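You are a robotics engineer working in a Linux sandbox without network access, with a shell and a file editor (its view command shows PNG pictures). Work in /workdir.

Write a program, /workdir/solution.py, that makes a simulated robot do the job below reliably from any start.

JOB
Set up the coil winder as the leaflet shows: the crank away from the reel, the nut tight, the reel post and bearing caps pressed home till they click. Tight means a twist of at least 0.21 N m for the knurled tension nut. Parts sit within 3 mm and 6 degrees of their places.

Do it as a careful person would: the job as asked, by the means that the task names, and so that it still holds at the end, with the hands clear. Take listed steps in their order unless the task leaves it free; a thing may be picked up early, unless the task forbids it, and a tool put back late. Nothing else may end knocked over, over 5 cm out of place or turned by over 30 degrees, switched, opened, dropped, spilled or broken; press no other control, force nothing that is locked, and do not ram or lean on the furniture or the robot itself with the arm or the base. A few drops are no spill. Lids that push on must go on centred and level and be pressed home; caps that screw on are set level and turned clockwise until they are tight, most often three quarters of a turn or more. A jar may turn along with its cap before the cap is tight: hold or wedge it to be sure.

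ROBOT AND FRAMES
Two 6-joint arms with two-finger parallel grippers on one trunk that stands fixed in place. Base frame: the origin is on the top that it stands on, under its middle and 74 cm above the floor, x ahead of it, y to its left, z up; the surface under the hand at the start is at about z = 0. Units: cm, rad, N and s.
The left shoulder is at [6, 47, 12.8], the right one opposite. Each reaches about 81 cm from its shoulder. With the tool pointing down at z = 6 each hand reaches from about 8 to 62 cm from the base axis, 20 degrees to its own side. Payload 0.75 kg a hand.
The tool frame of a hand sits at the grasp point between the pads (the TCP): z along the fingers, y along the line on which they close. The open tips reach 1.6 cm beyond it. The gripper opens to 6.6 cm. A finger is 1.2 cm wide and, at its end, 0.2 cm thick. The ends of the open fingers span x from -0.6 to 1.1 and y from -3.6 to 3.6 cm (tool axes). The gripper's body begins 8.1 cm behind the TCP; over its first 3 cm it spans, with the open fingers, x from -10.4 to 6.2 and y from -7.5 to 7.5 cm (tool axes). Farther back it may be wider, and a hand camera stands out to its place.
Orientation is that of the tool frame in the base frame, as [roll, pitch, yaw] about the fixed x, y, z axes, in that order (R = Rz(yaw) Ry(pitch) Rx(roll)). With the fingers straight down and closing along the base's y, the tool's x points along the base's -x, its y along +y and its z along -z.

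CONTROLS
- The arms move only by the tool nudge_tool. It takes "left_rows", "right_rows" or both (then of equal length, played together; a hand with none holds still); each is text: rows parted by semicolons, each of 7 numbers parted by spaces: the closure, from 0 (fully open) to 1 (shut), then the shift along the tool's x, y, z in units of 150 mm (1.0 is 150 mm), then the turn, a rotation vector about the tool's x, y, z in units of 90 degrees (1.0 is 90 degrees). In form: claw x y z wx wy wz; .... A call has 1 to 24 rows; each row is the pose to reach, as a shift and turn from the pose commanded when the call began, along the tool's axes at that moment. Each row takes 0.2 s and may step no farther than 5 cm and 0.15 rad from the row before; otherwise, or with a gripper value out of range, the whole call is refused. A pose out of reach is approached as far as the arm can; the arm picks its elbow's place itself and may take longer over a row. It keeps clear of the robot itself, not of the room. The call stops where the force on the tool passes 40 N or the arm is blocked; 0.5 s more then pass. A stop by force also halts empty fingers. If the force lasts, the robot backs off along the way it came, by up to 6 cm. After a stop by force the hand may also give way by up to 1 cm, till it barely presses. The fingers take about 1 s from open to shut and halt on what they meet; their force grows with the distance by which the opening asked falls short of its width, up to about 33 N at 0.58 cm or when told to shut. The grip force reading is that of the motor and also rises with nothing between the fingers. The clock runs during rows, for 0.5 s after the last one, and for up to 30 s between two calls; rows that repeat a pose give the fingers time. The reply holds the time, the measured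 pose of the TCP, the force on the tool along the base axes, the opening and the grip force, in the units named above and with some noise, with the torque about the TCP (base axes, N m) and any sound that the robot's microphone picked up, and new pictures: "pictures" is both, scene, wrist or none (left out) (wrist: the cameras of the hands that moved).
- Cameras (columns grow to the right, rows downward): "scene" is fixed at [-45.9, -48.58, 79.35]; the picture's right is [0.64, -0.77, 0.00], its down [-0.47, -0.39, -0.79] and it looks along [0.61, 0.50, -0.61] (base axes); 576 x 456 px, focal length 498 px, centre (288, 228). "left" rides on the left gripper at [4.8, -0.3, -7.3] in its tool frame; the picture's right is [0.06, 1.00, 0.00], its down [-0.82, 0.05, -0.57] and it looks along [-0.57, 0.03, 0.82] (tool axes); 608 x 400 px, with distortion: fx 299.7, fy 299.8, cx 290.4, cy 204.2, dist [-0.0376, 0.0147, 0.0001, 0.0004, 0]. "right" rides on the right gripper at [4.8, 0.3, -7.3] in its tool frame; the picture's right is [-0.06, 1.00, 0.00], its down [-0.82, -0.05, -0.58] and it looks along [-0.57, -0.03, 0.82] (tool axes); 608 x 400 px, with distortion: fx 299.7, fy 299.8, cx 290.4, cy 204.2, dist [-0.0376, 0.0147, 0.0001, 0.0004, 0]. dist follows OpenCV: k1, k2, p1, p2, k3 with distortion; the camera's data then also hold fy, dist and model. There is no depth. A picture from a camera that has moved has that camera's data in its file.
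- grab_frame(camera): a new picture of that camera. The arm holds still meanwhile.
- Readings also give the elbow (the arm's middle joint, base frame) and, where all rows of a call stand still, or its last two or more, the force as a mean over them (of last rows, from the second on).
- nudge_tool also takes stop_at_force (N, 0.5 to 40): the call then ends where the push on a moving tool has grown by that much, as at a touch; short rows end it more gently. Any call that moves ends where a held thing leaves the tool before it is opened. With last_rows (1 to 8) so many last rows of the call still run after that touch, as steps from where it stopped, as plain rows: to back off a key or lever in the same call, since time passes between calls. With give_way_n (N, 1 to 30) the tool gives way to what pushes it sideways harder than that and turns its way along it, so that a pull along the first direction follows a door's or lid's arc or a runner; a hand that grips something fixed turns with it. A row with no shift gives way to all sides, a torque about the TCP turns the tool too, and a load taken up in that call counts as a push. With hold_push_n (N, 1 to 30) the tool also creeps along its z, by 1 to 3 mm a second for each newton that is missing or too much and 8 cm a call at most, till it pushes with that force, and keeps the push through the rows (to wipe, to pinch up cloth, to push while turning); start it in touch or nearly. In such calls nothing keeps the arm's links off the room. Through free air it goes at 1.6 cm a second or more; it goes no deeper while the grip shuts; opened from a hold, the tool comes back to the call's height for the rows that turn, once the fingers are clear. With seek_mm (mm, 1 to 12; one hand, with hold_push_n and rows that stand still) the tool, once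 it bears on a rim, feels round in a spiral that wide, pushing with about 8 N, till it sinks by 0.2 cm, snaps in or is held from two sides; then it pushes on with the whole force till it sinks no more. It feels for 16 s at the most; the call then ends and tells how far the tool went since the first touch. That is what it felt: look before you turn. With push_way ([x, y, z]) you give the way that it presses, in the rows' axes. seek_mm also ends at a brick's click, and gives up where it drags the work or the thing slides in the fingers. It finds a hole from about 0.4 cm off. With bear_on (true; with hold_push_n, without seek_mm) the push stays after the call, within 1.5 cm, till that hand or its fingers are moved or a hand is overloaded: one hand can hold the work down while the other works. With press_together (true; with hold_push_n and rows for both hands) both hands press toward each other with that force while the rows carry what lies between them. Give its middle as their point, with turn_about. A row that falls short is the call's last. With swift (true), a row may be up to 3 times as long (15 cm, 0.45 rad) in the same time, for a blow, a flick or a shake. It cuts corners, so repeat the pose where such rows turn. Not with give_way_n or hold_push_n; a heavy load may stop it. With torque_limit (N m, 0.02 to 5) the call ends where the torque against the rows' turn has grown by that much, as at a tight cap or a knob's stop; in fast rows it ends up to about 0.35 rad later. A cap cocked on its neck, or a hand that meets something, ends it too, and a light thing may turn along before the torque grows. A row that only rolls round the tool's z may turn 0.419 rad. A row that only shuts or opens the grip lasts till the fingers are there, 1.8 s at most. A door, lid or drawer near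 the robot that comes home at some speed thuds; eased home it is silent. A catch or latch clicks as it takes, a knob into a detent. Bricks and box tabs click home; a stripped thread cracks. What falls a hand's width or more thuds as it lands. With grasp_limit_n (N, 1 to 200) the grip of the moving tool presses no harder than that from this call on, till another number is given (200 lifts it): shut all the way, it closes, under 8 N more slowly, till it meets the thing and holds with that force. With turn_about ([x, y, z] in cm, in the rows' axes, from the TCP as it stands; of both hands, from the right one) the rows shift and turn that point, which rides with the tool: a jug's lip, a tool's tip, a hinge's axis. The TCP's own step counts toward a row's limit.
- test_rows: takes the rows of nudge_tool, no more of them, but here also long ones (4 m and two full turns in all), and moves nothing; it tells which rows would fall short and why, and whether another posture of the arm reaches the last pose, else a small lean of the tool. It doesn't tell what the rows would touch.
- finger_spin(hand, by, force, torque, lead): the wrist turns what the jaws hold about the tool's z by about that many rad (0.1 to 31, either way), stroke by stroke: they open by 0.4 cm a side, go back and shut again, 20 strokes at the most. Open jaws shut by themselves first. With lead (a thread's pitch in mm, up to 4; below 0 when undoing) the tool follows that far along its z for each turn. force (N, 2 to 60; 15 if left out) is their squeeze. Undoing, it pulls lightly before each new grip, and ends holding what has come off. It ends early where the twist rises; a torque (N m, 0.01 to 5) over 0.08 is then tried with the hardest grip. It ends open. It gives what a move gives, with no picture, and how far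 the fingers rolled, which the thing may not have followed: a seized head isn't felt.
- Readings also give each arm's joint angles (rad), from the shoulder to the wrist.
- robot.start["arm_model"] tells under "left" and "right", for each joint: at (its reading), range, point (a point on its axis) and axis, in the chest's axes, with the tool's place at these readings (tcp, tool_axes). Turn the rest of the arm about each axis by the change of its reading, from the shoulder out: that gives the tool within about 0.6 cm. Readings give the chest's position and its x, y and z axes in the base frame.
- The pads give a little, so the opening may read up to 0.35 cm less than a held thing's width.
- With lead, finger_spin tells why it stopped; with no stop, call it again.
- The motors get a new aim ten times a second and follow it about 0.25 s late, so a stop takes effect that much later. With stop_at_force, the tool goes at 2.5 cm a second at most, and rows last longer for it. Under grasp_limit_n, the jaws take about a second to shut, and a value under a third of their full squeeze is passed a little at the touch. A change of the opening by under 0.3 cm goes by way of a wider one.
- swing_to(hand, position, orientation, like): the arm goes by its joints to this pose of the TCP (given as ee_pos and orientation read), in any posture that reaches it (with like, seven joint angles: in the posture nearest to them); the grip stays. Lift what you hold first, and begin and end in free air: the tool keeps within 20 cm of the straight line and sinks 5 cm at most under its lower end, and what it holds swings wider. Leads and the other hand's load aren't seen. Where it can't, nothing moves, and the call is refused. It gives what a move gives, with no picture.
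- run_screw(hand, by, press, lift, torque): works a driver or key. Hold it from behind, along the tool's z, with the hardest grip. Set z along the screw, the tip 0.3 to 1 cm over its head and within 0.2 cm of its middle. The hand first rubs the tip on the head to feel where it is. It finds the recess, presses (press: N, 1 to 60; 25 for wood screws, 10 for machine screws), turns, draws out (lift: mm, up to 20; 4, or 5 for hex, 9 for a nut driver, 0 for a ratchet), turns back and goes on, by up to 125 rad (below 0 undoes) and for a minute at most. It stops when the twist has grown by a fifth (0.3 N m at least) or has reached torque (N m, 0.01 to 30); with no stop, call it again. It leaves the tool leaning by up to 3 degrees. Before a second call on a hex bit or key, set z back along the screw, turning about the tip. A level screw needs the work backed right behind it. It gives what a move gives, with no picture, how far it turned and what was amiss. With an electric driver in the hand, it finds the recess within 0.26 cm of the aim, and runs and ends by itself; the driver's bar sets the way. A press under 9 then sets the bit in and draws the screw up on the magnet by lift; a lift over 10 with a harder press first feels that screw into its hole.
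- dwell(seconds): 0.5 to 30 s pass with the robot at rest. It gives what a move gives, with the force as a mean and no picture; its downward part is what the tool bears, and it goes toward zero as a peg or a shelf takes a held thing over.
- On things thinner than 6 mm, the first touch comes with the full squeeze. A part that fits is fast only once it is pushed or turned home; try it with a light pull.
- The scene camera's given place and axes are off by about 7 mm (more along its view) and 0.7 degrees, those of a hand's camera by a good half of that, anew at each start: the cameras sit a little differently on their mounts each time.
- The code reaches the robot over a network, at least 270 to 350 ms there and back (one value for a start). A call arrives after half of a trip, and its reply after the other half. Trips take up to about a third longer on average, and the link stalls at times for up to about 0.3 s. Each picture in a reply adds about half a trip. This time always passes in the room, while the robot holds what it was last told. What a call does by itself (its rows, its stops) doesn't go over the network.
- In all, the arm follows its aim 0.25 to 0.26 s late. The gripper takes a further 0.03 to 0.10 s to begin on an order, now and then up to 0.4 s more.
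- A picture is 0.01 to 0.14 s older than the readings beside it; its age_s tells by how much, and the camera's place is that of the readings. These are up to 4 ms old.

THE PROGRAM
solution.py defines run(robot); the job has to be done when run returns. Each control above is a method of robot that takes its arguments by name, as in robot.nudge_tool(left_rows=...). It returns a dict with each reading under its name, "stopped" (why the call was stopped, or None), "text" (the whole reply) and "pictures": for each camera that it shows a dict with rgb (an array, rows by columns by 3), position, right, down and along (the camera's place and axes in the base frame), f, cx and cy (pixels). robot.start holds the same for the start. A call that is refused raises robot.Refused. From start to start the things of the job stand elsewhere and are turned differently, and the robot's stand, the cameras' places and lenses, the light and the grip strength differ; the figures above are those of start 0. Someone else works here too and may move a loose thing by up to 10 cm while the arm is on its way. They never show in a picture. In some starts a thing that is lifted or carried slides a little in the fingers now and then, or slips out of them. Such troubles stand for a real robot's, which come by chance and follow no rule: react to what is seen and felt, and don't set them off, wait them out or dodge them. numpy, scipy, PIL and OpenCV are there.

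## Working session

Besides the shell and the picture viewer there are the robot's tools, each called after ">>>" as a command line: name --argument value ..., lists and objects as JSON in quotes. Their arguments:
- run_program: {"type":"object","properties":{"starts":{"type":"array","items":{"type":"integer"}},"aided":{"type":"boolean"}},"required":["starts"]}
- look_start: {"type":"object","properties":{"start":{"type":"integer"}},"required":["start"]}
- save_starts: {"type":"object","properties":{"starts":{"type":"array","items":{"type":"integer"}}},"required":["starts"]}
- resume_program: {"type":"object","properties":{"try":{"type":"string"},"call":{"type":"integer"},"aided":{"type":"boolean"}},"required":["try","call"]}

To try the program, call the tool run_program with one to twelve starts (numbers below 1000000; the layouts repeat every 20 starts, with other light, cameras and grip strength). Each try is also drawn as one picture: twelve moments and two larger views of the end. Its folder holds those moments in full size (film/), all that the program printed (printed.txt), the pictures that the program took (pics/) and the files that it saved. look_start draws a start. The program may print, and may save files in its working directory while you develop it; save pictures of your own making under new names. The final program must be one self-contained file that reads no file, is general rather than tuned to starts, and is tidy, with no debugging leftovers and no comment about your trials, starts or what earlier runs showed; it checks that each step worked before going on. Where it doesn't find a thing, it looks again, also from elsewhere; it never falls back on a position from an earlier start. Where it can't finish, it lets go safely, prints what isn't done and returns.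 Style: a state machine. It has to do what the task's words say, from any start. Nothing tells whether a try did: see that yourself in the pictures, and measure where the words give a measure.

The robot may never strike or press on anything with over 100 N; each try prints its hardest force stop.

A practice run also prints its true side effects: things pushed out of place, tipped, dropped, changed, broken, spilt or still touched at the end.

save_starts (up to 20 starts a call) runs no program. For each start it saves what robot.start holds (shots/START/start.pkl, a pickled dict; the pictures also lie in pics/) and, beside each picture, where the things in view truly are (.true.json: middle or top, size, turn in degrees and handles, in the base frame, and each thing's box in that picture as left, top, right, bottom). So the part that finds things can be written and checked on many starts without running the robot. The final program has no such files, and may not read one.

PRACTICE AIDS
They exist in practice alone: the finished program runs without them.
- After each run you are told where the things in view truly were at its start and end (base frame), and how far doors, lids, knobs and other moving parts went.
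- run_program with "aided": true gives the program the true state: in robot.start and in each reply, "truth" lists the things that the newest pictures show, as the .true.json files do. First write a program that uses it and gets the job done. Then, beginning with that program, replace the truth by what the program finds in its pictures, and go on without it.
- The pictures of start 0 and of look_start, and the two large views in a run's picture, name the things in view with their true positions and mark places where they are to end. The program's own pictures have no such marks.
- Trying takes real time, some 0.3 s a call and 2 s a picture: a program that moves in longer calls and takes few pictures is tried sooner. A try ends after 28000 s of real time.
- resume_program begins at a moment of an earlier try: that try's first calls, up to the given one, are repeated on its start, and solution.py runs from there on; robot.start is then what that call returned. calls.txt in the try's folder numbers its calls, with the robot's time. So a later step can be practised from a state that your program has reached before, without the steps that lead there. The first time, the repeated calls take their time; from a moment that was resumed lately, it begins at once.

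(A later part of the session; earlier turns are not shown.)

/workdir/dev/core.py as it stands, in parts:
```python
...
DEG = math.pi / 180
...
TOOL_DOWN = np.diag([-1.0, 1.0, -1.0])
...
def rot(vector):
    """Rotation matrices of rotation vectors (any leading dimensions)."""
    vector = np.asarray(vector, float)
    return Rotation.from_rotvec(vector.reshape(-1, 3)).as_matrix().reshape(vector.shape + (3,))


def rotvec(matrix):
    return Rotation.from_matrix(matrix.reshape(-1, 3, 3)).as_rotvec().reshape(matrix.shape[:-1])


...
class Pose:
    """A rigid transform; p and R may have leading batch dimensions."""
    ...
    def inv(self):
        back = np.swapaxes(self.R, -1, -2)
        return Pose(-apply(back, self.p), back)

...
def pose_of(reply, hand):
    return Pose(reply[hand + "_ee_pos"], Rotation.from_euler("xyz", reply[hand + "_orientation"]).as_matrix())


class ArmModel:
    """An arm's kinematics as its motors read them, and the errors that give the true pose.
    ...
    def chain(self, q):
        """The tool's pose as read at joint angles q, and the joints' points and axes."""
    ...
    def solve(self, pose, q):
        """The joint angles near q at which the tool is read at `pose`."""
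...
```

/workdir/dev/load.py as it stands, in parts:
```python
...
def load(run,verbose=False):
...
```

```bash
cd /workdir && cat src/c_plate.py src/e_model.py dev/load.py dev/lib0.py dev/build.py dev/mont.py
```

```text
# ------------------------------------------------------------------------------- the base plate

PLATE_HALF = (7.19, 15.0)
PLATE_TOP = 2.4
POST_SOCKET = (1.8, 10.6)
PIN_HOLES = ((4.4, 3.6), (4.4, -3.4))
UPRIGHT_SOCKETS = ((-3.4, 1.0), (-3.4, -10.4))
PLATE_CUTS = [(POST_SOCKET, (0.938, 0.938)), ((-5.6, 8.64), (0.81, 3.93))]
PLATE_CUTS += [(socket, (1.535, 0.842)) for socket in UPRIGHT_SOCKETS]
PIN_HOLE_RADIUS = 0.63


class Outline:
    """A set of lines that are edges from wherever they are seen."""

    def __init__(self, segments, spacing):
        self.points, self.tangents = [], []
        for a, b in np.asarray(segments, float):
            count = max(1, min(round(norm(b - a) / spacing), 30))
            self.points += [a + (b - a) * (k + 1) / (count + 1) for k in range(count)]
            self.tangents += [unit(b - a)] * count
        self.points, self.tangents = np.array(self.points), np.array(self.tangents)

    def edges(self, _eye):
        return self.points, self.tangents


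def rectangle(centre, half, z=0.0):
    return np.array([[centre[0] + a * half[0], centre[1] + b * half[1], z]
                     for a, b in ((1, 1), (-1, 1), (-1, -1), (1, -1))])


def circle(radius, z=0.0, count=32, centre=(0, 0)):
    angles = np.arange(count) * 2 * math.pi / count
    return np.c_[centre[0] + radius * np.cos(angles), centre[1] + radius * np.sin(angles), np.full(count, z)]


PLATE_LOOPS = [rectangle((0, 0), PLATE_HALF)] + [rectangle(*cut) for cut in PLATE_CUTS]
PLATE_LOOPS += [circle(PIN_HOLE_RADIUS * 1.02, 0, 16, hole) for hole in PIN_HOLES]
PLATE = Outline([pair for loop in PLATE_LOOPS for pair in zip(loop, np.roll(loop, 1, 0))], 0.45)


def green(image):
    red, middle, blue = np.moveaxis(image.astype(np.float32), -1, 0)
    return (middle > 1.08 * red) & (middle > 1.02 * blue) & (middle > 50)


def search_plate(views, near=None):
    """A rough pose of the plate from where the views are green, or None."""
    cell, half = 0.3, 60
    span = np.arange(-half, half + 1) * cell
    middle, margin = ((28, 0), 70) if near is None else (near.p[:2], 13)
    wide = np.arange(-half - margin, half + margin + 1) * cell
    grid = np.stack(np.broadcast_arrays(middle[0] + wide[:, None], middle[1] + wide, PLATE_TOP), -1)
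    seen = sum((green(sample(view.image, view.project(grid))) * 2.0 - 1) * view.shows(grid) for view in views)
    best, found = 100 / cell ** 2, None
    for yaw in np.arange(-180, 180, 5) * DEG if near is None else near.yaw + np.arange(-6, 7, 3) * DEG:
        template = np.zeros((len(span), len(span)), np.float32)
        surround = rectangle((0, 0), np.add(PLATE_HALF, 2))
        for loop, value in zip([surround] + PLATE_LOOPS, [-1, 1] + [-5] * 6):
            corners = (loop @ rot(yaw * Z).T)[:, 1::-1] / cell + half
            cv2.fillPoly(template, [corners.round().astype(np.int32)], value)
        scores = cv2.matchTemplate(seen.astype(np.float32), template, cv2.TM_CCORR)
        i, j = np.unravel_index(scores.argmax(), scores.shape)
        if scores[i, j] > best:
            best, found = scores[i, j], Pose(grid[i + half, j + half], rot(yaw * Z))
    return found


# ------------------------------------------------------------------- kinematics and calibration

def pose_of(reply, hand):
    return Pose(reply[hand + "_ee_pos"], Rotation.from_euler("xyz", reply[hand + "_orientation"]).as_matrix())


class ArmModel:
    """An arm's kinematics as its motors read them, and the errors that give the true pose.

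    errors: joint offsets (6), then a shift and turn each of the arm's foot (6) and its tool (6).
    """
    ERROR_SIGMA = np.r_[np.array([1.0, 0.7, 0.7, 3, 2, 2]) * DEG, [0.1] * 3, [0.2 * DEG] * 3,
                        [0.1] * 3, [0.3 * DEG] * 3]

    def __init__(self, start, hand):
        given = start["arm_model"][hand]
        self.joints = [k for k, axis in enumerate(given["axis"]) if any(axis)]
        chest = Pose(start["chest position"], Rotation.from_matrix(np.transpose(start["chest axes"])).as_matrix())
        self.home = np.array(given["at"])[self.joints]
        self.limits = np.array(given["range"])[self.joints]
        self.points = chest(given["point"])[self.joints]
        self.axes = unit(np.array(given["axis"])[self.joints] @ chest.R.T)
        self.tcp = chest @ Pose(given["tcp"], Rotation.from_matrix(np.transpose(given["tool_axes"])).as_matrix())
        self.shoulder = self.points[1]
        self.errors = np.zeros(len(self.ERROR_SIGMA))
        picture = start["pictures"][hand]
        axes = Rotation.from_matrix(np.transpose([picture[k] for k in ("right", "down", "along")])).as_matrix()
        self.mount = pose_of(start, hand).inv() @ Pose(picture["position"], axes)

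    def chain(self, q):
        """The tool's pose as read at joint angles q, and the joints' points and axes."""
        turns = rot(self.axes * (q - self.home)[..., None])
        link = Pose(np.zeros(q.shape[:-1] + (3,)), np.broadcast_to(np.eye(3), q.shape[:-1] + (3, 3)))
        points, axes = [], []
        for k in range(6):
            points.append(link.p + link.R @ self.points[k])
            axes.append(link.R @ self.axes[k])
            link = link @ Pose(self.points[k] - turns[..., k, :, :] @ self.points[k], turns[..., k, :, :])
        return link @ self.tcp, np.stack(points, -2), np.stack(axes, -2)

    def tool(self, q, errors=None):
        """The true pose of the fingers at joint angles q."""
        errors = self.errors if errors is None else errors
        foot = Pose(self.shoulder).moved(errors[..., 6:12]) @ Pose(-self.shoulder)
        return foot @ self.chain(q + errors[..., :6])[0] @ Pose().moved(errors[..., 12:18])

    def solve(self, pose, q):
        """The joint angles near q at which the tool is read at `pose`."""
        q = np.broadcast_to(q, pose.p.shape[:-1] + (6,))
        for _ in range(25):
            now, points, axes = self.chain(q)
            miss = pose.minus(now)
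            if abs(miss).max() < 1e-5:
                break
            slope = np.concatenate([np.cross(axes, now.p[..., None, :] - points), 20 * axes], -1)
            normal = slope @ np.swapaxes(slope, -1, -2) + 1e-3 * np.eye(6)
            step = np.linalg.solve(normal, slope @ (miss * [1, 1, 1, 20, 20, 20])[..., None])[..., 0]
            q = q + step / np.maximum(1, 2.5 * abs(step[..., :5]).max(-1, keepdims=True))
        return q

    def as_read(self, pose):
        """The pose that the joints make, before their offsets, when the fingers truly are at `pose`."""
        foot = Pose(self.shoulder).moved(self.errors[6:12]) @ Pose(-self.shoulder)
        return foot.inv() @ pose @ Pose().moved(self.errors[12:18]).inv()


def find_mount(arm, views):
    """Places a hand's camera relative to its fingers, which alone stay sharp in the mean picture."""
    mean = View(arm, np.mean([view.image for view in views], 0, np.float32).round(), views[0].q, FULL_OPENING)
    mean.pose, mean.free = arm.model.mount, np.full(arm.lens.shape, 255, np.uint8)
    outlines = [finger_outline(side, np.mean([view.opening for view in views])) for side in (-1, 1)]
    fingers = Outline([line[k:k + 2] for line in outlines for k in (0, 2, 3)], 0.13)
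    shifts = itertools.product((-0.4, 0, 0.4), (-0.3, 0, 0.3), (-1, 0, 1))
    fits = [fit_shape(fingers, Pose(), [mean], [0.8] * 3 + [0.3 * DEG] * 3, (12, 5, 2),
                      start=Pose(mean.pose.R @ shift)) for shift in shifts]
    best = max(fits, key=lambda fit: fit.support)
    arm.model.mount = best.pose.inv() @ arm.model.mount
    return best.support > 0.8


@dataclass
class Sighting:
    """A thing's pose in a camera's frame; `weight` whitens a miss given in that frame."""
    arm: object
    q: np.ndarray
    thing: object
    pose: Pose
    weight: np.ndarray


def sighting(view, thing, fit, floor=0.02):
    both = np.kron(np.eye(2), view.pose.R)
    spread = np.linalg.inv(both.T @ fit.information @ both + 1e-3 * np.eye(6))
    spread += np.diag([floor] * 3 + [floor / 20] * 3) ** 2
    return Sighting(view.arm, view.q, thing, view.pose.inv() @ fit.pose, np.linalg.cholesky(np.linalg.inv(spread)).T)


def calibrate(arms, sightings):
    """Adjusts both arms' errors, and the level poses of the things sighted, to all sightings."""
    things = list({id(seen.thing): seen.thing for seen in sightings}.values())
    size, delta = len(ArmModel.ERROR_SIGMA), 1e-5
    column = {id(thing): len(arms) * size + 3 * k for k, thing in enumerate(things)}
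    level = np.eye(6)[[0, 1, 5]]
    stiffness = np.r_[np.tile(ArmModel.ERROR_SIGMA, len(arms)), np.tile([5, 5, 0.3], len(things))] ** -2.0
    for scale in (300, 30, 10, 4, 4, 4):
        normal = np.diag(stiffness)
        pull = -stiffness * np.concatenate([arm.model.errors for arm in arms] + [np.zeros(3 * len(things))])
        for index, arm in enumerate(arms):
            own = [seen for seen in sightings if seen.arm is arm]
            if not own:
                continue
            q, measured = np.array([seen.q for seen in own]), Pose.stack([seen.pose for seen in own])
            places = Pose.stack([seen.thing.pose for seen in own])
            errors = arm.model.errors + np.vstack([np.zeros(size), delta * np.eye(size)])[:, None]
            cameras = (arm.model.tool(q, errors) @ arm.model.mount).inv()
            misses = np.concatenate([(cameras @ places).minus(measured),
                                     (cameras[0] @ places.moved(delta * level[:, None])).minus(measured)])
            misses = apply(np.array([seen.weight for seen in own]), misses)
            for k, seen in enumerate(own):
                columns = np.r_[index * size + np.arange(size), column[id(seen.thing)] + np.arange(3)]
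                slope = (misses[1:, k] - misses[0, k]) / delta
                trust = 1 / (1 + (norm(misses[0, k]) / scale) ** 2)
                normal[np.ix_(columns, columns)] += trust * slope @ slope.T
                pull[columns] -= trust * slope @ misses[0, k]
        step = np.linalg.solve(normal, pull)
        for index, arm in enumerate(arms):
            arm.model.errors = arm.model.errors + step[index * size:(index + 1) * size]
        for thing in things:
            thing.pose = thing.pose.moved(step[column[id(thing)]:][:3] @ level)
import sys; sys.path.insert(0,'/workdir/dev')
import pickle, types, time
from core import *
from mont import mont
np.set_printoptions(precision=3,suppress=True,linewidth=200)
class NS: 
    def __init__(s,**k): s.__dict__.update(k)
def load(run,verbose=False):
    L=pickle.load(open(f'/workdir/runs/{run}/log.pkl','rb')); st=L[0][2]
    arms={h:NS(name=h,model=ArmModel(st,h),lens=Lens(st['pictures'][h])) for h in('left','right')}; V=[]
    for i,l in enumerate(L[1:],1):
        r=l[2]
        for h,pic in r.get('pictures',{}).items():
            if h=='scene' or r['stopped']: continue
            m=arms[h].model; q=m.solve(pose_of(r,h),np.array(r[h+'_joint angles'])[m.joints]); v=View(arms[h],pic['rgb'],q,r[h+'_width']); v.i=i; V.append(v)
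    T={(t['name'],*t['centre']):t for l in L for t in l[2].get('truth',[])}
    plate=NS(pose=None); S=[]
    for h in('right','left'):
        W=[v for v in V if v.arm is arms[h]]
        ok=find_mount(arms[h],[v for v in W[:9] if v.opening>6.4])
        if not ok: print('mount?')
        for v in W: v.update()
        if plate.pose is None: plate.pose=search_plate(W[:9])
        for v in W[:9]:
            g=search_plate([v],plate.pose)
            if g is None: continue
            f=fit_shape(PLATE,g,[v],FREE,(20,12,6,3,2)); v.sup=f.support
            if f.support>0.7: S.append(sighting(v,plate,f))
            else: print('plate?',v.i,f.support,f.count)
    calibrate(list(arms.values()),S)
    for v in V: v.update()
    return NS(arms=arms,V=V,T=list(T.values()),plate=plate,S=S)
if __name__=='__main__':
  for s in(20,22,25,8,30,33,37,39):
    t=time.time(); d=load(f'006_start{s}')
    E=np.array([(( a.arm.model.tool(a.q)@a.arm.model.mount)@a.pose).minus(d.plate.pose) for a in d.S])
    print(s,len(d.S),d.plate.pose.p,round(d.plate.pose.yaw/DEG,2),'rms',(E[:,:3].std(0)*10).round(2),(E[:,3:].std(0)/DEG).round(2),round(time.time()-t,1))
    for a in d.arms.values(): e=a.model.errors; print('  ',(e[:6]/DEG).round(1),e[6:9].round(2),(e[9:12]/DEG).round(2),e[12:15].round(2),(e[15:]/DEG).round(2))
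import numpy as np, pickle, math, time, os
from scipy.spatial.transform import Rotation as Rot
def rpy(o): return Rot.from_euler('xyz', o).as_matrix()
def rv(v): return Rot.from_rotvec(v).as_matrix()
def logr(R): return Rot.from_matrix(R).as_rotvec()
DOWN=np.diag([-1.,1,-1])
def down(yaw=0,pitch=0,roll=0):
    return rv([0,0,np.radians(yaw)])@rv([0,-np.radians(pitch),0])@rv([np.radians(roll),0,0])@DOWN
class X:
    def __init__(s,robot):
        s.r=robot; s.last=robot.start; s.log=[('start',{},robot.start)]
        s.p={h:np.array(robot.start[h+'_ee_pos']) for h in('left','right')}
        s.R={h:rpy(robot.start[h+'_orientation']) for h in('left','right')}
        s.c={'left':0,'right':0}
    def call(s,name,**k):
        r=getattr(s.r,name)(**k); s.last=r
        s.log.append((name,k,r,{h:(s.p[h].copy(),s.R[h].copy()) for h in s.p})); return r
    def go(s,h,p=None,R=None,c=None,step=3.0,hold=0,n=None,**k):
        p=s.p[h] if p is None else np.array(p,float); R=s.R[h] if R is None else R
        c=s.c[h] if c is None else c
        p0,R0=s.p[h].copy(),s.R[h].copy(); w=logr(R0.T@R)
        N=n or max(1,int(np.ceil(max(np.linalg.norm(p-p0)/step,np.linalg.norm(w)/0.14))))
        poses=[(p0+(p-p0)*(i+1)/N,R0@rv(w*(i+1)/N)) for i in range(N)]+[(p,R)]*hold
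        while poses:
            ch,poses=poses[:24],poses[24:]
            rows=';'.join(' '.join('%.5f'%v for v in [c,*(s.R[h].T@(a-s.p[h])/15),*(logr(s.R[h].T@b)/(np.pi/2))]) for a,b in ch)
            s.p[h],s.R[h],s.c[h]=ch[-1][0],ch[-1][1],c
            kk=dict(k)
            if poses: kk.pop('pictures',None)
            r=s.call('nudge_tool',**{h+'_rows':rows},**kk)
            if r['stopped']: print('STOP',r['stopped']); break
        pass
        return r
    def show(s,h):
        r=s.last
        print(len(s.log)-1,h,'t',r['t'],'cmd',s.p[h].round(2),'err',(np.array(r[h+'_ee_pos'])-s.p[h]).round(2),'rot',np.degrees(logr(rpy(r[h+'_orientation'])@s.R[h].T)).round(1),'F',r[h+'_force'],'w',r[h+'_width'],r[h+'_grasp_force'])
    def save(s):
        pickle.dump(s.log,open('log.pkl','wb'))
class Kin:
    def __init__(s,model,chest=(0,0,12.8)):
        k=[0,1,3,4,5,6]
        s.at=np.array(model['at'])[k]; s.rng=np.array(model['range'])[k]
        s.pt=np.array(model['point'])[k]+chest; ax=np.array(model['axis'])[k]; s.ax=ax/np.linalg.norm(ax,axis=1)[:,None]
        s.tcp=np.array(model['tcp'])+chest; s.R0=Rot.from_matrix(np.array(model['tool_axes']).T).as_matrix()
    def fk(s,q,full=False):
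        R=np.eye(3); t=np.zeros(3); P=[];A=[]
        for i in range(6):
            P.append(R@s.pt[i]+t);A.append(R@s.ax[i])
            Ri=rv(s.ax[i]*(q[i]-s.at[i])); t=R@(s.pt[i]-Ri@s.pt[i])+t; R=R@Ri
        if full: return R@s.tcp+t,R@s.R0,np.array(P),np.array(A)
        return R@s.tcp+t,R@s.R0
def reach(h,p,R):
    w=np.array(p)-20*R[:,2]; return np.linalg.norm(w-[6,47 if h=='left' else -47,12.8])
def swing(x,h,p,R):
    x.p[h],x.R[h]=np.array(p,float),R
    return x.call('swing_to',hand=h,position=list(map(float,p)),orientation=Rot.from_matrix(R).as_euler('xyz').tolist())
SH={'left':np.array([6,47.]),'right':np.array([6,-47.])}
def azim(h,p): d=np.array(p[:2])-SH[h]; return np.degrees(np.arctan2(d[1],d[0]))
def travel(x,h,p,rel,pitch=0,roll=0,c=None,**k):
    p=np.array(p,float); p0=x.p[h]; st=getattr(x,'st',{}); x.st=st; a0=st.get(h,np.array([-azim(h,p0),0,0])); a1=np.array([rel,pitch,roll],float); st[h]=a1
    c=x.c[h] if c is None else c
    ts=np.linspace(0,1,400); P=p0+(p-p0)*ts[:,None]; d=P[:,:2]-SH[h]; r=np.linalg.norm(d,axis=1); P[:,:2]=SH[h]+d*(np.maximum(r,min(r[0],r[-1]))/r)[:,None]
    poses=[];lp,lR=p0,x.R[h]
    for t,q in zip(ts,P):
        a=a0+(a1-a0)*t; R=down(azim(h,q)+a[0],a[1],a[2])
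        if t==1 or np.linalg.norm(q-lp)>3.5 or np.linalg.norm(logr(lR.T@R))>0.125: poses.append((q,R)); lp,lR=q,R
    poses+=[poses[-1]]*2
    while poses:
        ch,poses=poses[:24],poses[24:]
        rows=';'.join(' '.join('%.5f'%v for v in [c,*(x.R[h].T@(a-x.p[h])/15),*(logr(x.R[h].T@b)/(np.pi/2))]) for a,b in ch)
        x.p[h],x.R[h],x.c[h]=ch[-1][0],ch[-1][1],c
        r=x.call('nudge_tool',**{h+'_rows':rows},**({} if poses else k))
        if r['stopped'] or 'out of reach' in r['text']:
            print('STOP',p.round(),rel,r['stopped'],[l[60:170] for l in r['text'].split('\n') if 'reach' in l]); swing(x,h,np.array(r[h+'_ee_pos'])+[0,0,1],rpy(r[h+'_orientation'])); 
            st[h]=np.array([(np.degrees(r[h+'_orientation'][2])-azim(h,x.p[h]))%360-180,0,0]); x.go(h,None,down(azim(h,x.p[h])+st[h][0])); return
import glob,sys
def core(): return ''.join(open(f).read() for f in sorted(glob.glob('/workdir/src/*.py')))
if __name__=='__main__':
    s=core(); open('/workdir/dev/core.py','w').write(s)
    if len(sys.argv)>1:
        for f in sys.argv[1:]:
            if f!='final': s+='\n\n'+open(f).read()
        open('/workdir/solution.py','w').write(s)
import sys, cv2, numpy as np
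def mont(ims,out,cols=3,scale=1.0,labels=None):
    ims=[cv2.resize(i,None,fx=scale,fy=scale,interpolation=cv2.INTER_CUBIC if scale>1 else cv2.INTER_AREA) if scale!=1 else i.copy() for i in ims]
    H=max(i.shape[0] for i in ims); W=max(i.shape[1] for i in ims)
    rows=(len(ims)+cols-1)//cols
    M=np.zeros((rows*H,cols*W,3),np.uint8)
    for k,i in enumerate(ims):
        if labels: cv2.putText(i,str(labels[k]),(5,18),0,0.55,(0,255,255),2)
        M[k//cols*H:k//cols*H+i.shape[0],k%cols*W:k%cols*W+i.shape[1]]=i
    cv2.imwrite(out,M)
if __name__=='__main__':
    out,cols,scale=sys.argv[1],int(sys.argv[2]),float(sys.argv[3])
    fs=sys.argv[4:]
    ims=[cv2.imread(f) for f in fs]
    if scale<0: ims=[i[::-1,::-1].copy() for i in ims]
    mont(ims,out,cols,abs(scale),[f.split('/')[-1][:-4] for f in fs])
```

View /workdir/start0/pics/000_scene.png

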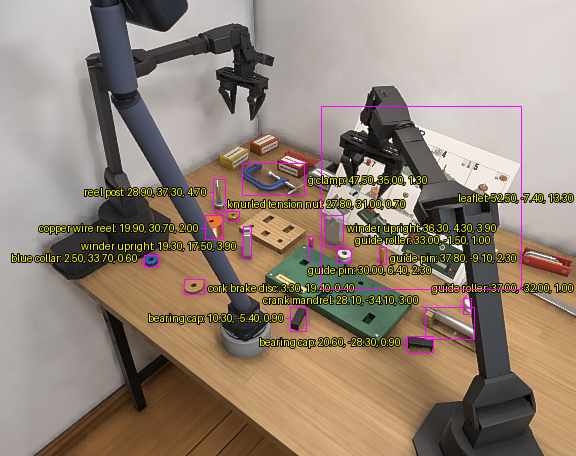

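```bash
cd /workdir && cat solution.py | sed -n 76,120p; ls runs v; cat start0/pics/000_scene.true.json 2>/dev/null | head -c 1500; ls shots/0 shots/0/pics; nproc; free -m
```

```text
def run(robot):
    x=X(robot); rng=np.random.default_rng(1)
    m=[t for t in robot.start['truth'] if 'mandrel' in t['name']][0]['centre']
    c=np.array([m[0]-6,m[1]+27,2.])
    home={'left':[30,47,24],'right':[30,-47,24]}
    for h in home: swing(x,h,home[h],down())
    try:
      for h,sg in(('right',-1),('left',1)):
        for i,(rel,pitch,roll,z,cl) in enumerate([(-130,0,0,14,0),(-80,-15,12,19,0),(-40,0,-15,14,0),(0,-20,0,20,0),(-15,0,0,13,0.4),(-15,0,0,13,0.8),(30,0,15,15,0),(80,-15,-12,19,0),(130,0,0,14,0)]):
            t=c+[0,sg*6,0]
            while True:
                R=down(azim(h,t)+sg*rel,pitch,sg*roll); view=R@[-0.3,0,0.95]; p=t-view*(z+5)/-view[2]-R@[4.8,0,-7.3]
                if reach(h,p,R)<58: break
                t[1]+=sg
            travel(x,h,p,sg*rel,pitch,sg*roll,cl,pictures='wrist')
        for r,az,rel in[(34,-40,90),(34,-50,60),(40,-50,35),(34,-60,10),(28,-60,-30),(34,-60,-60),(34,-60,-90),(28,-40,-120),(24,-10,-120),(28,-30,20),(22,-30,120),(28,-10,60),(22,20,0)]:
            travel(x,h,[6+r*np.cos(np.radians(az)),sg*(47+r*np.sin(np.radians(az))),24],sg*rel,pictures='wrist')
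        T={(t['name'],*t['centre']) for l in x.log for t in l[2].get('truth',[]) if t['name'].split()[-1] in 'upright mandrel disc reel collar pin roller cap post nut'.split()}
        for n,a,b,_ in sorted(T,key=lambda t:t[2]*sg):
            if b*sg<0: continue
            if np.hypot(a,b)<14: a,b=np.array([a,b])/np.hypot(a,b)*14+[2,0]
            if reach(h,[a,b,13],DOWN)<59: travel(x,h,[a,b,13],-sg*rng.uniform(0,100) if a<20 else rng.uniform(-70,70)+sg*50,pictures='wrist')
        travel(x,h,home[h],0)
    finally: x.save()
runs:
002_start1
003_start2
004_start12
004_start2
004_start3
005_start2
006_start20
006_start22
006_start25
006_start30
006_start33
006_start37
006_start39
006_start8

v:
a.png
b.png
scenes0.png
scenes1.png
scenes2.png
scenes3.png
shots/0:
pics
start.pkl

shots/0/pics:
000_left.json
000_left.png
000_left.true.json
000_right.json
000_right.png
000_right.true.json
000_scene.json
000_scene.png
000_scene.true.json
2
               total        used        free      shared  buff/cache   available
Mem:            3984         359        2895          13         956        3625
Swap:              0           0           0
```

```bash
cd /workdir && df -h . | tail -1; du -sh runs/006_start20; ls runs/006_start20 runs/006_start20/pics | head -30; head -5 runs/006_start20/calls.txt | cut -c1-200; python3 - <<'E'
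import pickle,cv2,numpy as np,glob
L=pickle.load(open('runs/006_start20/log.pkl','rb'))
st=L[0][2]
print(st.keys()); 
for k,v in st['arm_model']['left'].items(): print(k,v)
r=[l[2] for l in L if l[2].get('pictures')][1]
print(r.keys()); print(r['text'])
pic=r['pictures']['right']; print({k:v for k,v in pic.items() if k!='rgb'})
for f in sorted(glob.glob('runs/006_start20/pics/*right*.*g'))[:3]:
    print(f,np.abs(cv2.imread(f)[...,::-1].astype(int)-pic['rgb']).max())
E
```

```text
/dev/vda        252G  2.5G   79G   3% /
65M	runs/006_start20
runs/006_start20:
calls.txt
film
film.png
log.pkl
pics
printed.txt
solution.py

runs/006_start20/pics:
000_left.json
000_left.png
000_right.json
000_right.png
000_scene.json
000_scene.png
005_right.json
005_right.png
006_right.json
006_right.png
007_right.json
007_right.png
009_right.json
009_right.png
010_right.json
010_right.png
011_right.json
011_right.png
013_right.json
013_right.png
1 1.7 s swing_to
2 4.5 s swing_to
3 10.2 s nudge_tool
4 12.0 s nudge_tool
5 14.8 s nudge_tool
dict_keys(['stopped', 'text', 't', 'left_ee_pos', 'left_orientation', 'left_force', 'left_moment', 'left_width', 'left_grasp_force', 'left_joint angles', 'left_elbow', 'right_ee_pos', 'right_orientation', 'right_force', 'right_moment', 'right_width', 'right_grasp_force', 'right_joint angles', 'right_elbow', 'chest position', 'chest axes', 'truth', 'pictures', 'arm_model'])
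at [0.67527, 0.00017, 0.0, 1.4111, -0.00052, 1.74498, 0.67248]
range [[-3.05433, 3.05433], [-1.81514, 1.22173], [0.0, 0.0], [0.03491, 3.10669], [-3.05433, 3.05433], [-1.8326, 2.19911], [-3.05433, 3.05433]]
point [[6.0, 47.0, -4.8], [6.0, 47.0, 0.0], [6.0, 47.0, 0.0], [10.65, 43.27, 30.0], [26.06, 30.93, 33.18], [33.77, 24.76, 34.77], [33.65, 24.86, 24.29]]
axis [[0.0, 0.0, -1.0], [0.6252, 0.7805, 0.0], [0.0, 0.0, 0.0], [0.6252, 0.7805, 0.0], [-0.7706, 0.6172, -0.1588], [0.6251, 0.7806, 0.0005], [0.0111, -0.0095, 0.9999]]
slides [False, False, False, False, False, False, False]
tcp [33.56, 24.95, 14.79]
tool_axes [[-0.9999, 0.0019, 0.0103], [0.002, 1.0, 0.0095], [-0.0103, 0.0095, -0.9999]]
dict_keys(['stopped', 'text', 't', 'left_ee_pos', 'left_orientation', 'left_force', 'left_mean force', 'left_moment', 'left_width', 'left_grasp_force', 'left_joint angles', 'left_elbow', 'right_ee_pos', 'right_orientation', 'right_force', 'right_mean force', 'right_moment', 'right_width', 'right_grasp_force', 'right_joint angles', 'right_elbow', "right joints allow a turn about the tool's z of", 'chest position', 'chest axes', 'truth', 'pictures'])
t: 12.0
left_ee_pos: [29.98, 47.0, 23.59]
left_orientation: [3.142, -0.019, 3.142]
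left_force: [4.2, -0.1, 1.9]
left_mean force: [3.88, -0.2, 1.53]
left_moment: [0.07, 0.16, 0.0]
left_width: 6.58
left_grasp_force: 0.1
left_joint angles: [0.0, -0.38, 0.0, 1.929, 0.0, 1.614, 0.0]
left_elbow: [0.45, 47.26, 42.87]
right_ee_pos: [23.21, -13.21, 13.15]
right_orientation: [3.126, 0.014, 0.225]
right_force: [-4.0, -8.4, -2.6]
right_mean force: [-4.21, -9.19, -2.2]
right_moment: [0.07, -0.05, -0.03]
right_width: 6.59
right_grasp_force: 0.0
right_joint angles: [1.1, 0.124, 0.0, 1.742, 0.0, 1.297, -2.269]
right_elbow: [10.49, -38.7, 41.71]
right joints allow a turn about the tool's z of: [5.236, -0.698]
chest position: [-0.0, 0.01, 12.79]
chest axes: [[1.0, 0.0, 0.0], [0.0, 1.0, 0.0], [0.0, 0.0, 1.0]]
{'position': array([ 28.15, -12.54,  20.17]), 'right': array([ 0.1656, -0.9861,  0.0157]), 'down': array([-0.8007, -0.1251,  0.586 ]), 'along': array([-0.5758, -0.1095, -0.8102]), 'f': 299.7, 'cx': 290.4, 'cy': 204.2, 'fy': 299.8, 'dist': array([-0.0376,  0.0147,  0.0001,  0.0004,  0.    ]), 'model': 'radial', 'age_s': 0.044}
runs/006_start20/pics/000_right.png 226
runs/006_start20/pics/005_right.png 0
runs/006_start20/pics/006_right.png 170
```

```bash
cd /workdir && cat > dev/logger.py <<'E'
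import pickle, time, traceback, os, sys
class Logged:
    def __init__(s,robot):
        s._r=robot; s.start=robot.start; s.Refused=robot.Refused; s._f=open('log2.pkl','wb'); s.n=0; s.last=robot.start; s._put('start',{},robot.start)
    def _put(s,name,k,r):
        r=dict(r); r['pictures']={h:{a:b for a,b in p.items() if a!='rgb'} for h,p in (r.get('pictures') or {}).items()}
        pickle.dump((name,k,r),s._f); s._f.flush()
    def __getattr__(s,name):
        if name.startswith('_'): raise AttributeError(name)
        f=getattr(s._r,name)
        def call(**k):
            r=f(**k); s.n+=1; s.last=r; s._put(name,k,r); return r
        return call
E
cat > dev/exp1.py <<'E'
def run(robot):
    robot=Logged(robot); st=robot.start; M={h:ArmModel(st,h) for h in('left','right')}; cmd={}; out=[]
    def swing(h,P):
        cmd[h]=P; return robot.swing_to(hand=h,position=P.p.tolist(),orientation=Rotation.from_matrix(P.R).as_euler('xyz').tolist())
    def rows(h,Ps):
        s=';'.join(' '.join('%.5f'%v for v in[0,*((cmd[h].inv()@P).p/15),*(rotvec((cmd[h].inv()@P).R)/(math.pi/2))]) for P in Ps); cmd[h]=Ps[-1]; return s
    for r_,z,pitch in((34,15,0),(26,14,0),(18,14,-25),(34,14,-35),(42,15,0),(50,15,0),(55,15,0),(55,17,30)):
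        q={}
        for h,sg in(('left',1),('right',-1)):
            az=-sg*62*DEG; P=Pose([6+r_*math.cos(az),sg*47+r_*math.sin(az),z+2],rot(az*Z)@rot(-pitch*DEG*Y)@TOOL_DOWN)
            if h=='left' and r_>40 or h=='right' and 0: P=Pose([30,47,24],TOOL_DOWN)
            r=swing(h,P); q[h]=M[h].solve(P,np.array(r[h+'_joint angles'])[M[h].joints])
        d=np.array([0.5,1,-1,0.6,0.6,0.6])*0.001; prev=0
        for a in(-40,-10,10,20,28,36,20,0,-10,-18,-26):
            r=robot.nudge_tool(**{h+'_rows':rows(h,[M[h].chain(q[h]+d*b)[0] for b in((prev+a)/2,a)]) for h in M}); prev=a
            for h in M:
                qq=M[h].solve(pose_of(r,h),q[h]); out.append((h,r_,z,pitch,a,qq,q[h]+d*a-qq,r[h+'_force']))
    pickle.dump(out,open('fr.pkl','wb'))
    if abs(st['left_ee_pos'][0]-42.12)<0.1 or 1:
        swing('right',Pose([24,-8,20],TOOL_DOWN))
        swing('left',Pose([24,22,24],rot(-math.pi/2*Z)@rot(-55*DEG*Y)@TOOL_DOWN))
        for yaw in(0,45,90,135,180):
            swing('right',Pose([24,-8,20],rot(yaw*DEG*Z)@TOOL_DOWN)); robot.grab_frame(camera='left')
E
python3 dev/build.py dev/logger.py dev/exp1.py
```

```text
(no output)
```

>>> run_program --starts '[2,3,12]'

```text
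start 2: the program ran to its end; ended at 151 s after 116 calls; force stops 0; side effects: none; picture: runs/007_start2/film.png
truly, at the start (base frame, cm): winder upright middle [43.9, 38.4, 0.8], turned -34.0 degrees; winder upright middle [27.8, 55.7, 3.9], turned 15.0 degrees; crank mandrel middle [33.1, -19.1, 3.0], turned -90.0 degrees; cork brake disc middle [17.8, 24.4, 0.4], turned 106.0 degrees; copper wire reel middle [6.6, 8.5, 2.0], turned -19.0 degrees; blue collar middle [26.8, 46.3, 0.6], turned 107.0 degrees; guide pin middle [12.5, 22.9, 2.3], turned 20.0 degrees; guide roller middle [21.5, -30.2, 1.0], turned -53.0 degrees; guide pin middle [11.5, 34.6, 0.6], turned 11.0 degrees; guide roller middle [11.8, -9.0, 1.0], turned -133.0 degrees; bearing cap middle [40.4, -28.6, 0.9], turned -32.0 degrees; bearing cap middle [37.2, 6.6, 0.9], turned -79.0 degrees; reel post middle [24.7, 35.8, 4.7], turned 17.0 degrees; knurled tension nut middle [36.1, 23.5, 0.7], turned 27.0 degrees; copper elbow middle [52.5, -50.0, 1.3], turned -50.0 degrees; adjustable spanner middle [54.5, -34.0, 0.8], turned -98.0 degrees
truly, at the end (base frame, cm): winder upright middle [43.9, 38.4, 0.8], turned -34.0 degrees; winder upright middle [27.8, 55.7, 3.9], turned 15.0 degrees; crank mandrel middle [33.1, -19.1, 3.0], turned -90.0 degrees; cork brake disc middle [17.8, 24.4, 0.4], turned 106.0 degrees; copper wire reel middle [6.6, 8.5, 2.0], turned -19.0 degrees; blue collar middle [26.8, 46.3, 0.6], turned 107.0 degrees; guide pin middle [12.5, 22.9, 2.3], turned 20.0 degrees; guide roller middle [21.5, -30.2, 1.0], turned -53.0 degrees; guide pin middle [11.5, 34.6, 0.6], turned 11.0 degrees; guide roller middle [11.8, -9.0, 1.0], turned -133.0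 degrees; bearing cap middle [40.4, -28.6, 0.9], turned -32.0 degrees; bearing cap middle [37.2, 6.6, 0.9], turned -79.0 degrees; reel post middle [24.7, 35.8, 4.7], turned 17.0 degrees; knurled tension nut middle [36.1, 23.5, 0.7], turned 27.0 degrees; leaflet middle [57.4, 7.9, 13.3], turned -106.0 degrees; adjustable spanner middle [54.5, -34.0, 0.8], turned -98.0 degrees

start 3: the program ran to its end; ended at 152 s after 116 calls; force stops 0; side effects: none; picture: runs/007_start3/film.png
truly, at the start (base frame, cm): winder upright middle [13.4, 3.8, 3.9], turned 144.0 degrees; winder upright middle [40.0, 7.5, 3.9], turned 118.0 degrees; crank mandrel middle [33.1, -29.1, 3.0], turned -90.0 degrees; cork brake disc middle [29.7, 42.3, 0.4], turned -63.0 degrees; copper wire reel middle [10.6, 17.2, 2.0], turned -166.0 degrees; blue collar middle [6.9, 29.5, 0.6], turned 109.0 degrees; guide pin middle [37.0, 3.4, 2.3], turned -38.0 degrees; guide roller middle [10.8, -5.4, 1.0], turned -13.0 degrees; guide pin middle [25.3, 15.9, 2.3], turned 148.0 degrees; guide roller middle [22.7, -31.5, 1.0], turned 64.0 degrees; bearing cap middle [10.2, -30.8, 0.9], turned 54.0 degrees; bearing cap middle [38.4, -5.5, 0.9], turned 72.0 degrees; reel post middle [18.4, 18.7, 4.7], turned 83.0 degrees; knurled tension nut middle [50.2, 25.1, 0.7], turned 55.0 degrees; leaflet middle [56.7, -6.5, 13.3], turned -93.0 degrees; g clamp middle [52.5, 40.0, 1.3], turned 82.0 degrees
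truly, at the end (base frame, cm): winder upright middle [13.4, 3.8, 3.9], turned 144.0 degrees; winder upright middle [40.0, 7.5, 3.9], turned 118.0 degrees; crank mandrel middle [33.1, -29.1, 3.0], turned -90.0 degrees; cork brake disc middle [29.7, 42.3, 0.4], turned -63.0 degrees; copper wire reel middle [10.6, 17.2, 2.0], turned -166.0 degrees; blue collar middle [6.9, 29.5, 0.6], turned 109.0 degrees; guide pin middle [37.0, 3.4, 2.3], turned -38.0 degrees; guide roller middle [10.8, -5.4, 1.0], turned -13.0 degrees; guide pin middle [25.3, 15.9, 2.3], turned 148.0 degrees; guide roller middle [22.7, -31.5, 1.0], turned 64.0 degrees; bearing cap middle [10.2, -30.8, 0.9], turned 54.0 degrees; bearing cap middle [38.4, -5.5, 0.9], turned 72.0 degrees; reel post middle [18.4, 18.7, 4.7], turned 83.0 degrees; knurled tension nut middle [50.2, 25.1, 0.7], turned 55.0 degrees; leaflet middle [56.7, -6.5, 13.3], turned -93.0 degrees; g clamp middle [52.5, 40.0, 1.3], turned 82.0 degrees

start 12: the program ran to its end; ended at 154 s after 116 calls; force stops 0; side effects: none; picture: runs/007_start12/film.png
truly, at the start (base frame, cm): winder upright middle [14.2, 11.8, 3.9], turned 50.0 degrees; winder upright middle [20.6, 42.5, 3.9], turned 178.0 degrees; crank mandrel middle [33.1, -19.1, 3.0], turned -90.0 degrees; cork brake disc middle [39.5, 18.8, 0.4], turned -69.0 degrees; copper wire reel middle [24.7, 28.3, 2.0], turned -162.0 degrees; blue collar middle [23.3, 35.8, 0.6], turned 95.0 degrees; guide pin middle [7.5, 31.1, 2.3], turned -145.0 degrees; guide roller middle [14.1, -3.0, 1.0], turned -134.0 degrees; guide pin middle [7.3, 13.1, 2.3], turned 153.0 degrees; guide roller middle [7.3, -24.5, 1.0], turned 50.0 degrees; bearing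 cap middle [42.7, -20.1, 0.9], turned -168.0 degrees; bearing cap middle [9.0, -17.4, 0.9], turned -131.0 degrees; reel post middle [41.7, 49.0, 4.7], turned -169.0 degrees; knurled tension nut middle [50.0, 36.1, 0.7], turned 2.0 degrees; copper elbow middle [52.5, -50.0, 1.3], turned -50.0 degrees; adjustable spanner middle [54.5, -34.0, 0.8], turned -98.0 degrees
truly, at the end (base frame, cm): winder upright middle [14.2, 11.8, 3.9], turned 50.0 degrees; winder upright middle [20.6, 42.5, 3.9], turned 178.0 degrees; crank mandrel middle [33.1, -19.1, 3.0], turned -90.0 degrees; cork brake disc middle [39.5, 18.8, 0.4], turned -69.0 degrees; copper wire reel middle [24.7, 28.3, 2.0], turned -162.0 degrees; blue collar middle [23.3, 35.8, 0.6], turned 95.0 degrees; guide pin middle [7.5, 31.1, 2.3], turned -145.0 degrees; guide roller middle [14.1, -3.0, 1.0], turned -134.0 degrees; guide pin middle [7.3, 13.1, 2.3], turned 153.0 degrees; guide roller middle [7.3, -24.5, 1.0], turned 50.0 degrees; bearing cap middle [42.7, -20.1, 0.9], turned -168.0 degrees; bearing cap middle [9.0, -17.4, 0.9], turned -131.0 degrees; reel post middle [41.7, 49.0, 4.7], turned -169.0 degrees; knurled tension nut middle [50.0, 36.1, 0.7], turned 2.0 degrees; leaflet middle [54.3, 7.8, 13.3], turned -88.0 degrees; adjustable spanner middle [54.5, -34.0, 0.8], turned -98.0 degrees
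```

```bash
cd /workdir && python3 - <<'E'
import pickle,numpy as np
np.set_printoptions(precision=1,suppress=True,linewidth=200)
for s in(2,3,12):
    o=pickle.load(open(f'runs/007_start{s}/fr.pkl','rb'))
    for h in('right','left'):
        oo=[x for x in o if x[0]==h]
        for k in range(0,len(oo),11):
            b=oo[k:k+11]
            if h=='left' and k>33: continue
            if s!=2 and k not in(0,22,55): continue
            hi=np.mean([x[6] for x in b[3:6]],0)*1e3; lo=np.mean([x[6] for x in b[8:11]],0)*1e3
            print(s,h[0],b[0][1:4],b[0][5][[1,2,4]].round(2),'mid',(hi+lo)/2,'half',abs(hi-lo)/2,'sd',(np.std([x[6] for x in b[3:6]],0)*1e3))
o=pickle.load(open(f'runs/007_start2/fr.pkl','rb'))
for x in [x for x in o if x[0]=='right'][55:66]: print(x[4],x[6]*1e3,x[7])
E
python3 dev/mont.py v/a.png 3 1 runs/007_start2/pics/1*_left.png
```

```text
2 r (34, 15, 0) [-0.1  1.9  1.4] mid [ -0.9 -12.6  -7.3   1.6  -0.6  -1.9] half [0.7 9.  7.7 3.1 1.2 1.9] sd [0.1 1.6 2.1 3.5 0.7 2. ]
2 r (26, 14, 0) [-0.3  2.1  1.3] mid [ 2.3 -5.7 -8.6 -1.8 -0.2  2.4] half [0.9 8.8 9.2 3.5 2.9 1.3] sd [2.8 0.9 1.5 0.6 1.3 1. ]
2 r (18, 14, -25) [-0.3  2.2  1.7] mid [-0.3 -7.8 -6.1  0.2  0.7  0.7] half [1.3 8.5 9.  3.9 3.4 1.1] sd [1.4 1.1 1.4 2.3 2.9 2.5]
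2 r (34, 14, -35) [0.3 1.5 1.9] mid [  0.6 -17.2  -6.    0.4   0.6  -0.7] half [ 2.4 12.4  8.2  2.6  4.8  2.3] sd [1.1 1.7 3.3 2.4 1.4 2.4]
2 r (42, 15, 0) [0.2 1.5 1.4] mid [ -0.8 -18.6  -4.5   2.3  -4.1  -1.6] half [ 1.6 13.5 10.2  5.2  4.8  1.4] sd [1.  1.6 2.4 1.5 2.9 2.4]
2 r (50, 15, 0) [0.5 1.1 1.6] mid [ -0.3 -20.4  -7.9   0.   -0.7  -0.1] half [ 3.  13.8  6.6  1.7  1.8  4.7] sd [0.1 3.5 5.3 3.2 4.6 0.4]
2 r (55, 15, 0) [0.8 0.5 1.8] mid [ -1.4 -19.2 -16.    2.8   3.   -0.5] half [ 1.4 13.9  9.4  4.1  6.7  0.7] sd [ 0.4  5.4 13.8  0.8  8.7  0.2]
2 r (55, 17, 30) [0.3 1.4 0.9] mid [  0.7 -18.8  -8.5  -1.   -2.    1.5] half [ 2.4 13.9  8.5  1.7  2.5  4.1] sd [0.4 0.4 0.3 2.4 0.1 0.7]
2 l (34, 15, 0) [-0.1  1.9  1.4] mid [ -1.7 -12.2  -7.4   0.9   0.3  -2.9] half [ 1.8 11.   8.7  4.1  4.8  0.2] sd [1.  1.2 1.7 3.  1.2 2.4]
2 l (26, 14, 0) [-0.3  2.1  1.3] mid [ 0.2 -7.4 -8.9  2.  -0.3 -1.3] half [0.3 7.  8.6 3.8 4.6 2. ] sd [0.7 1.8 2.6 2.3 2.7 1.3]
2 l (18, 14, -25) [-0.3  2.2  1.7] mid [ 1.4 -9.3 -6.2  1.2  0.9  1.3] half [2.5 7.8 7.  4.7 3.1 4.3] sd [0.6 1.7 0.3 1.2 1.  1.5]
2 l (34, 14, -35) [0.3 1.5 1.9] mid [ -0.7 -16.7  -8.2  -1.    3.8  -0.7] half [ 2.7 14.7  9.5  2.8  7.4  3.1] sd [1.1 0.9 0.9 0.9 1.8 0.4]
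3 r (34, 15, 0) [-0.1  1.9  1.4] mid [ -0.9 -14.3  -5.2   0.4  -3.   -0.9] half [ 2.2 10.1  7.2  3.   4.   3.3] sd [1.  1.2 1.9 1.5 1.7 0.8]
3 r (18, 14, -25) [-0.3  2.2  1.7] mid [ 1.6 -9.  -6.6 -0.3  2.2  1.3] half [1.2 9.5 9.  3.2 4.8 2.6] sd [0.3 0.5 1.  1.1 1.6 0.6]
3 r (50, 15, 0) [0.5 1.1 1.6] mid [ -0.1 -21.8  -6.3   1.2  -1.6  -0.8] half [ 2.5 14.   6.6  3.2  1.6  2.9] sd [1.2 1.9 1.6 1.2 1.  1. ]
3 l (34, 15, 0) [-0.1  1.9  1.4] mid [  0.  -14.7  -6.    0.4  -1.4  -1.6] half [1.4 9.5 6.8 2.9 3.8 1.8] sd [1.8 1.7 2.5 3.6 2.5 5.4]
3 l (18, 14, -25) [-0.3  2.2  1.7] mid [-0.2 -8.5 -7.  -0.8  2.1 -0.9] half [0.3 8.  8.9 4.1 6.3 0.3] sd [1.3 1.1 0.5 1.1 1.1 1.1]
12 r (34, 15, 0) [-0.1  1.9  1.4] mid [  1.4 -12.7  -7.7   0.3   2.3  -0.4] half [3.1 9.1 5.2 3.2 2.6 3.7] sd [1.3 0.7 0.9 0.4 0.8 2.3]
12 r (18, 14, -25) [-0.3  2.2  1.7] mid [ 1.4 -7.8 -6.   0.5 -0.1  2.4] half [1.5 7.7 8.3 4.5 4.4 2.8] sd [0.7 3.  3.5 1.  2.2 0.8]
12 r (50, 15, 0) [0.5 1.1 1.6] mid [ -1.1 -22.2  -4.7   1.   -3.   -1.1] half [ 1.9 13.6  5.7  5.3  3.3  3.3] sd [1.4 3.8 6.5 1.3 5.3 1.6]
12 l (34, 15, 0) [-0.1  1.9  1.4] mid [ -0.1 -11.  -10.6   0.4   2.1  -0.1] half [ 2.1 10.1  7.   3.3  1.8  2.2] sd [1.6 1.3 1.6 2.4 1.3 5.5]
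12 l (18, 14, -25) [-0.3  2.2  1.7] mid [ 1.3 -8.9 -7.3 -0.7  2.1  1.4] half [1.6 8.9 9.7 4.1 3.8 2.9] sd [0.7 2.5 1.7 1.1 2.  0.7]
-40 [ -0.2 -36.3   2.8  -2.1  -6.2  -4.3] [11.2, 18.5, 3.9]
-10 [  2.9  -5.3 -13.9   2.7  -0.7   3.7] [-7.5, -16.2, -6.0]
10 [ -0.3  -3.8 -18.1   7.4   2.9   0.3] [-7.5, -13.7, -4.5]
20 [  2.6 -11.6  -7.7   6.2  -4.6   4.8] [-7.3, -15.7, -5.2]
28 [  2.7  -4.1 -15.3  -1.2   1.4   4.1] [-3.4, -8.4, -0.4]
36 [  2.9  -4.1 -20.6   0.4   6.6   4.9] [-7.5, -15.8, -4.5]
20 [ -1.  -21.5  -3.2  -6.1  -1.2  -0.4] [5.8, 11.5, 3.6]
0 [ -4.  -32.7  -5.3  -0.5  -0.   -3.5] [9.8, 18.1, 4.3]
-10 [ -3.8 -31.9  -4.6  -0.3  -0.5  -4.1] [9.6, 18.3, 3.7]
-18 [ -3.8 -33.1  -1.1  -0.1  -3.6  -5.8] [10.6, 19.5, 3.7]
-26 [ -2.4 -37.8   1.9  -4.7  -3.5  -4.3] [8.3, 17.5, 1.8]
```

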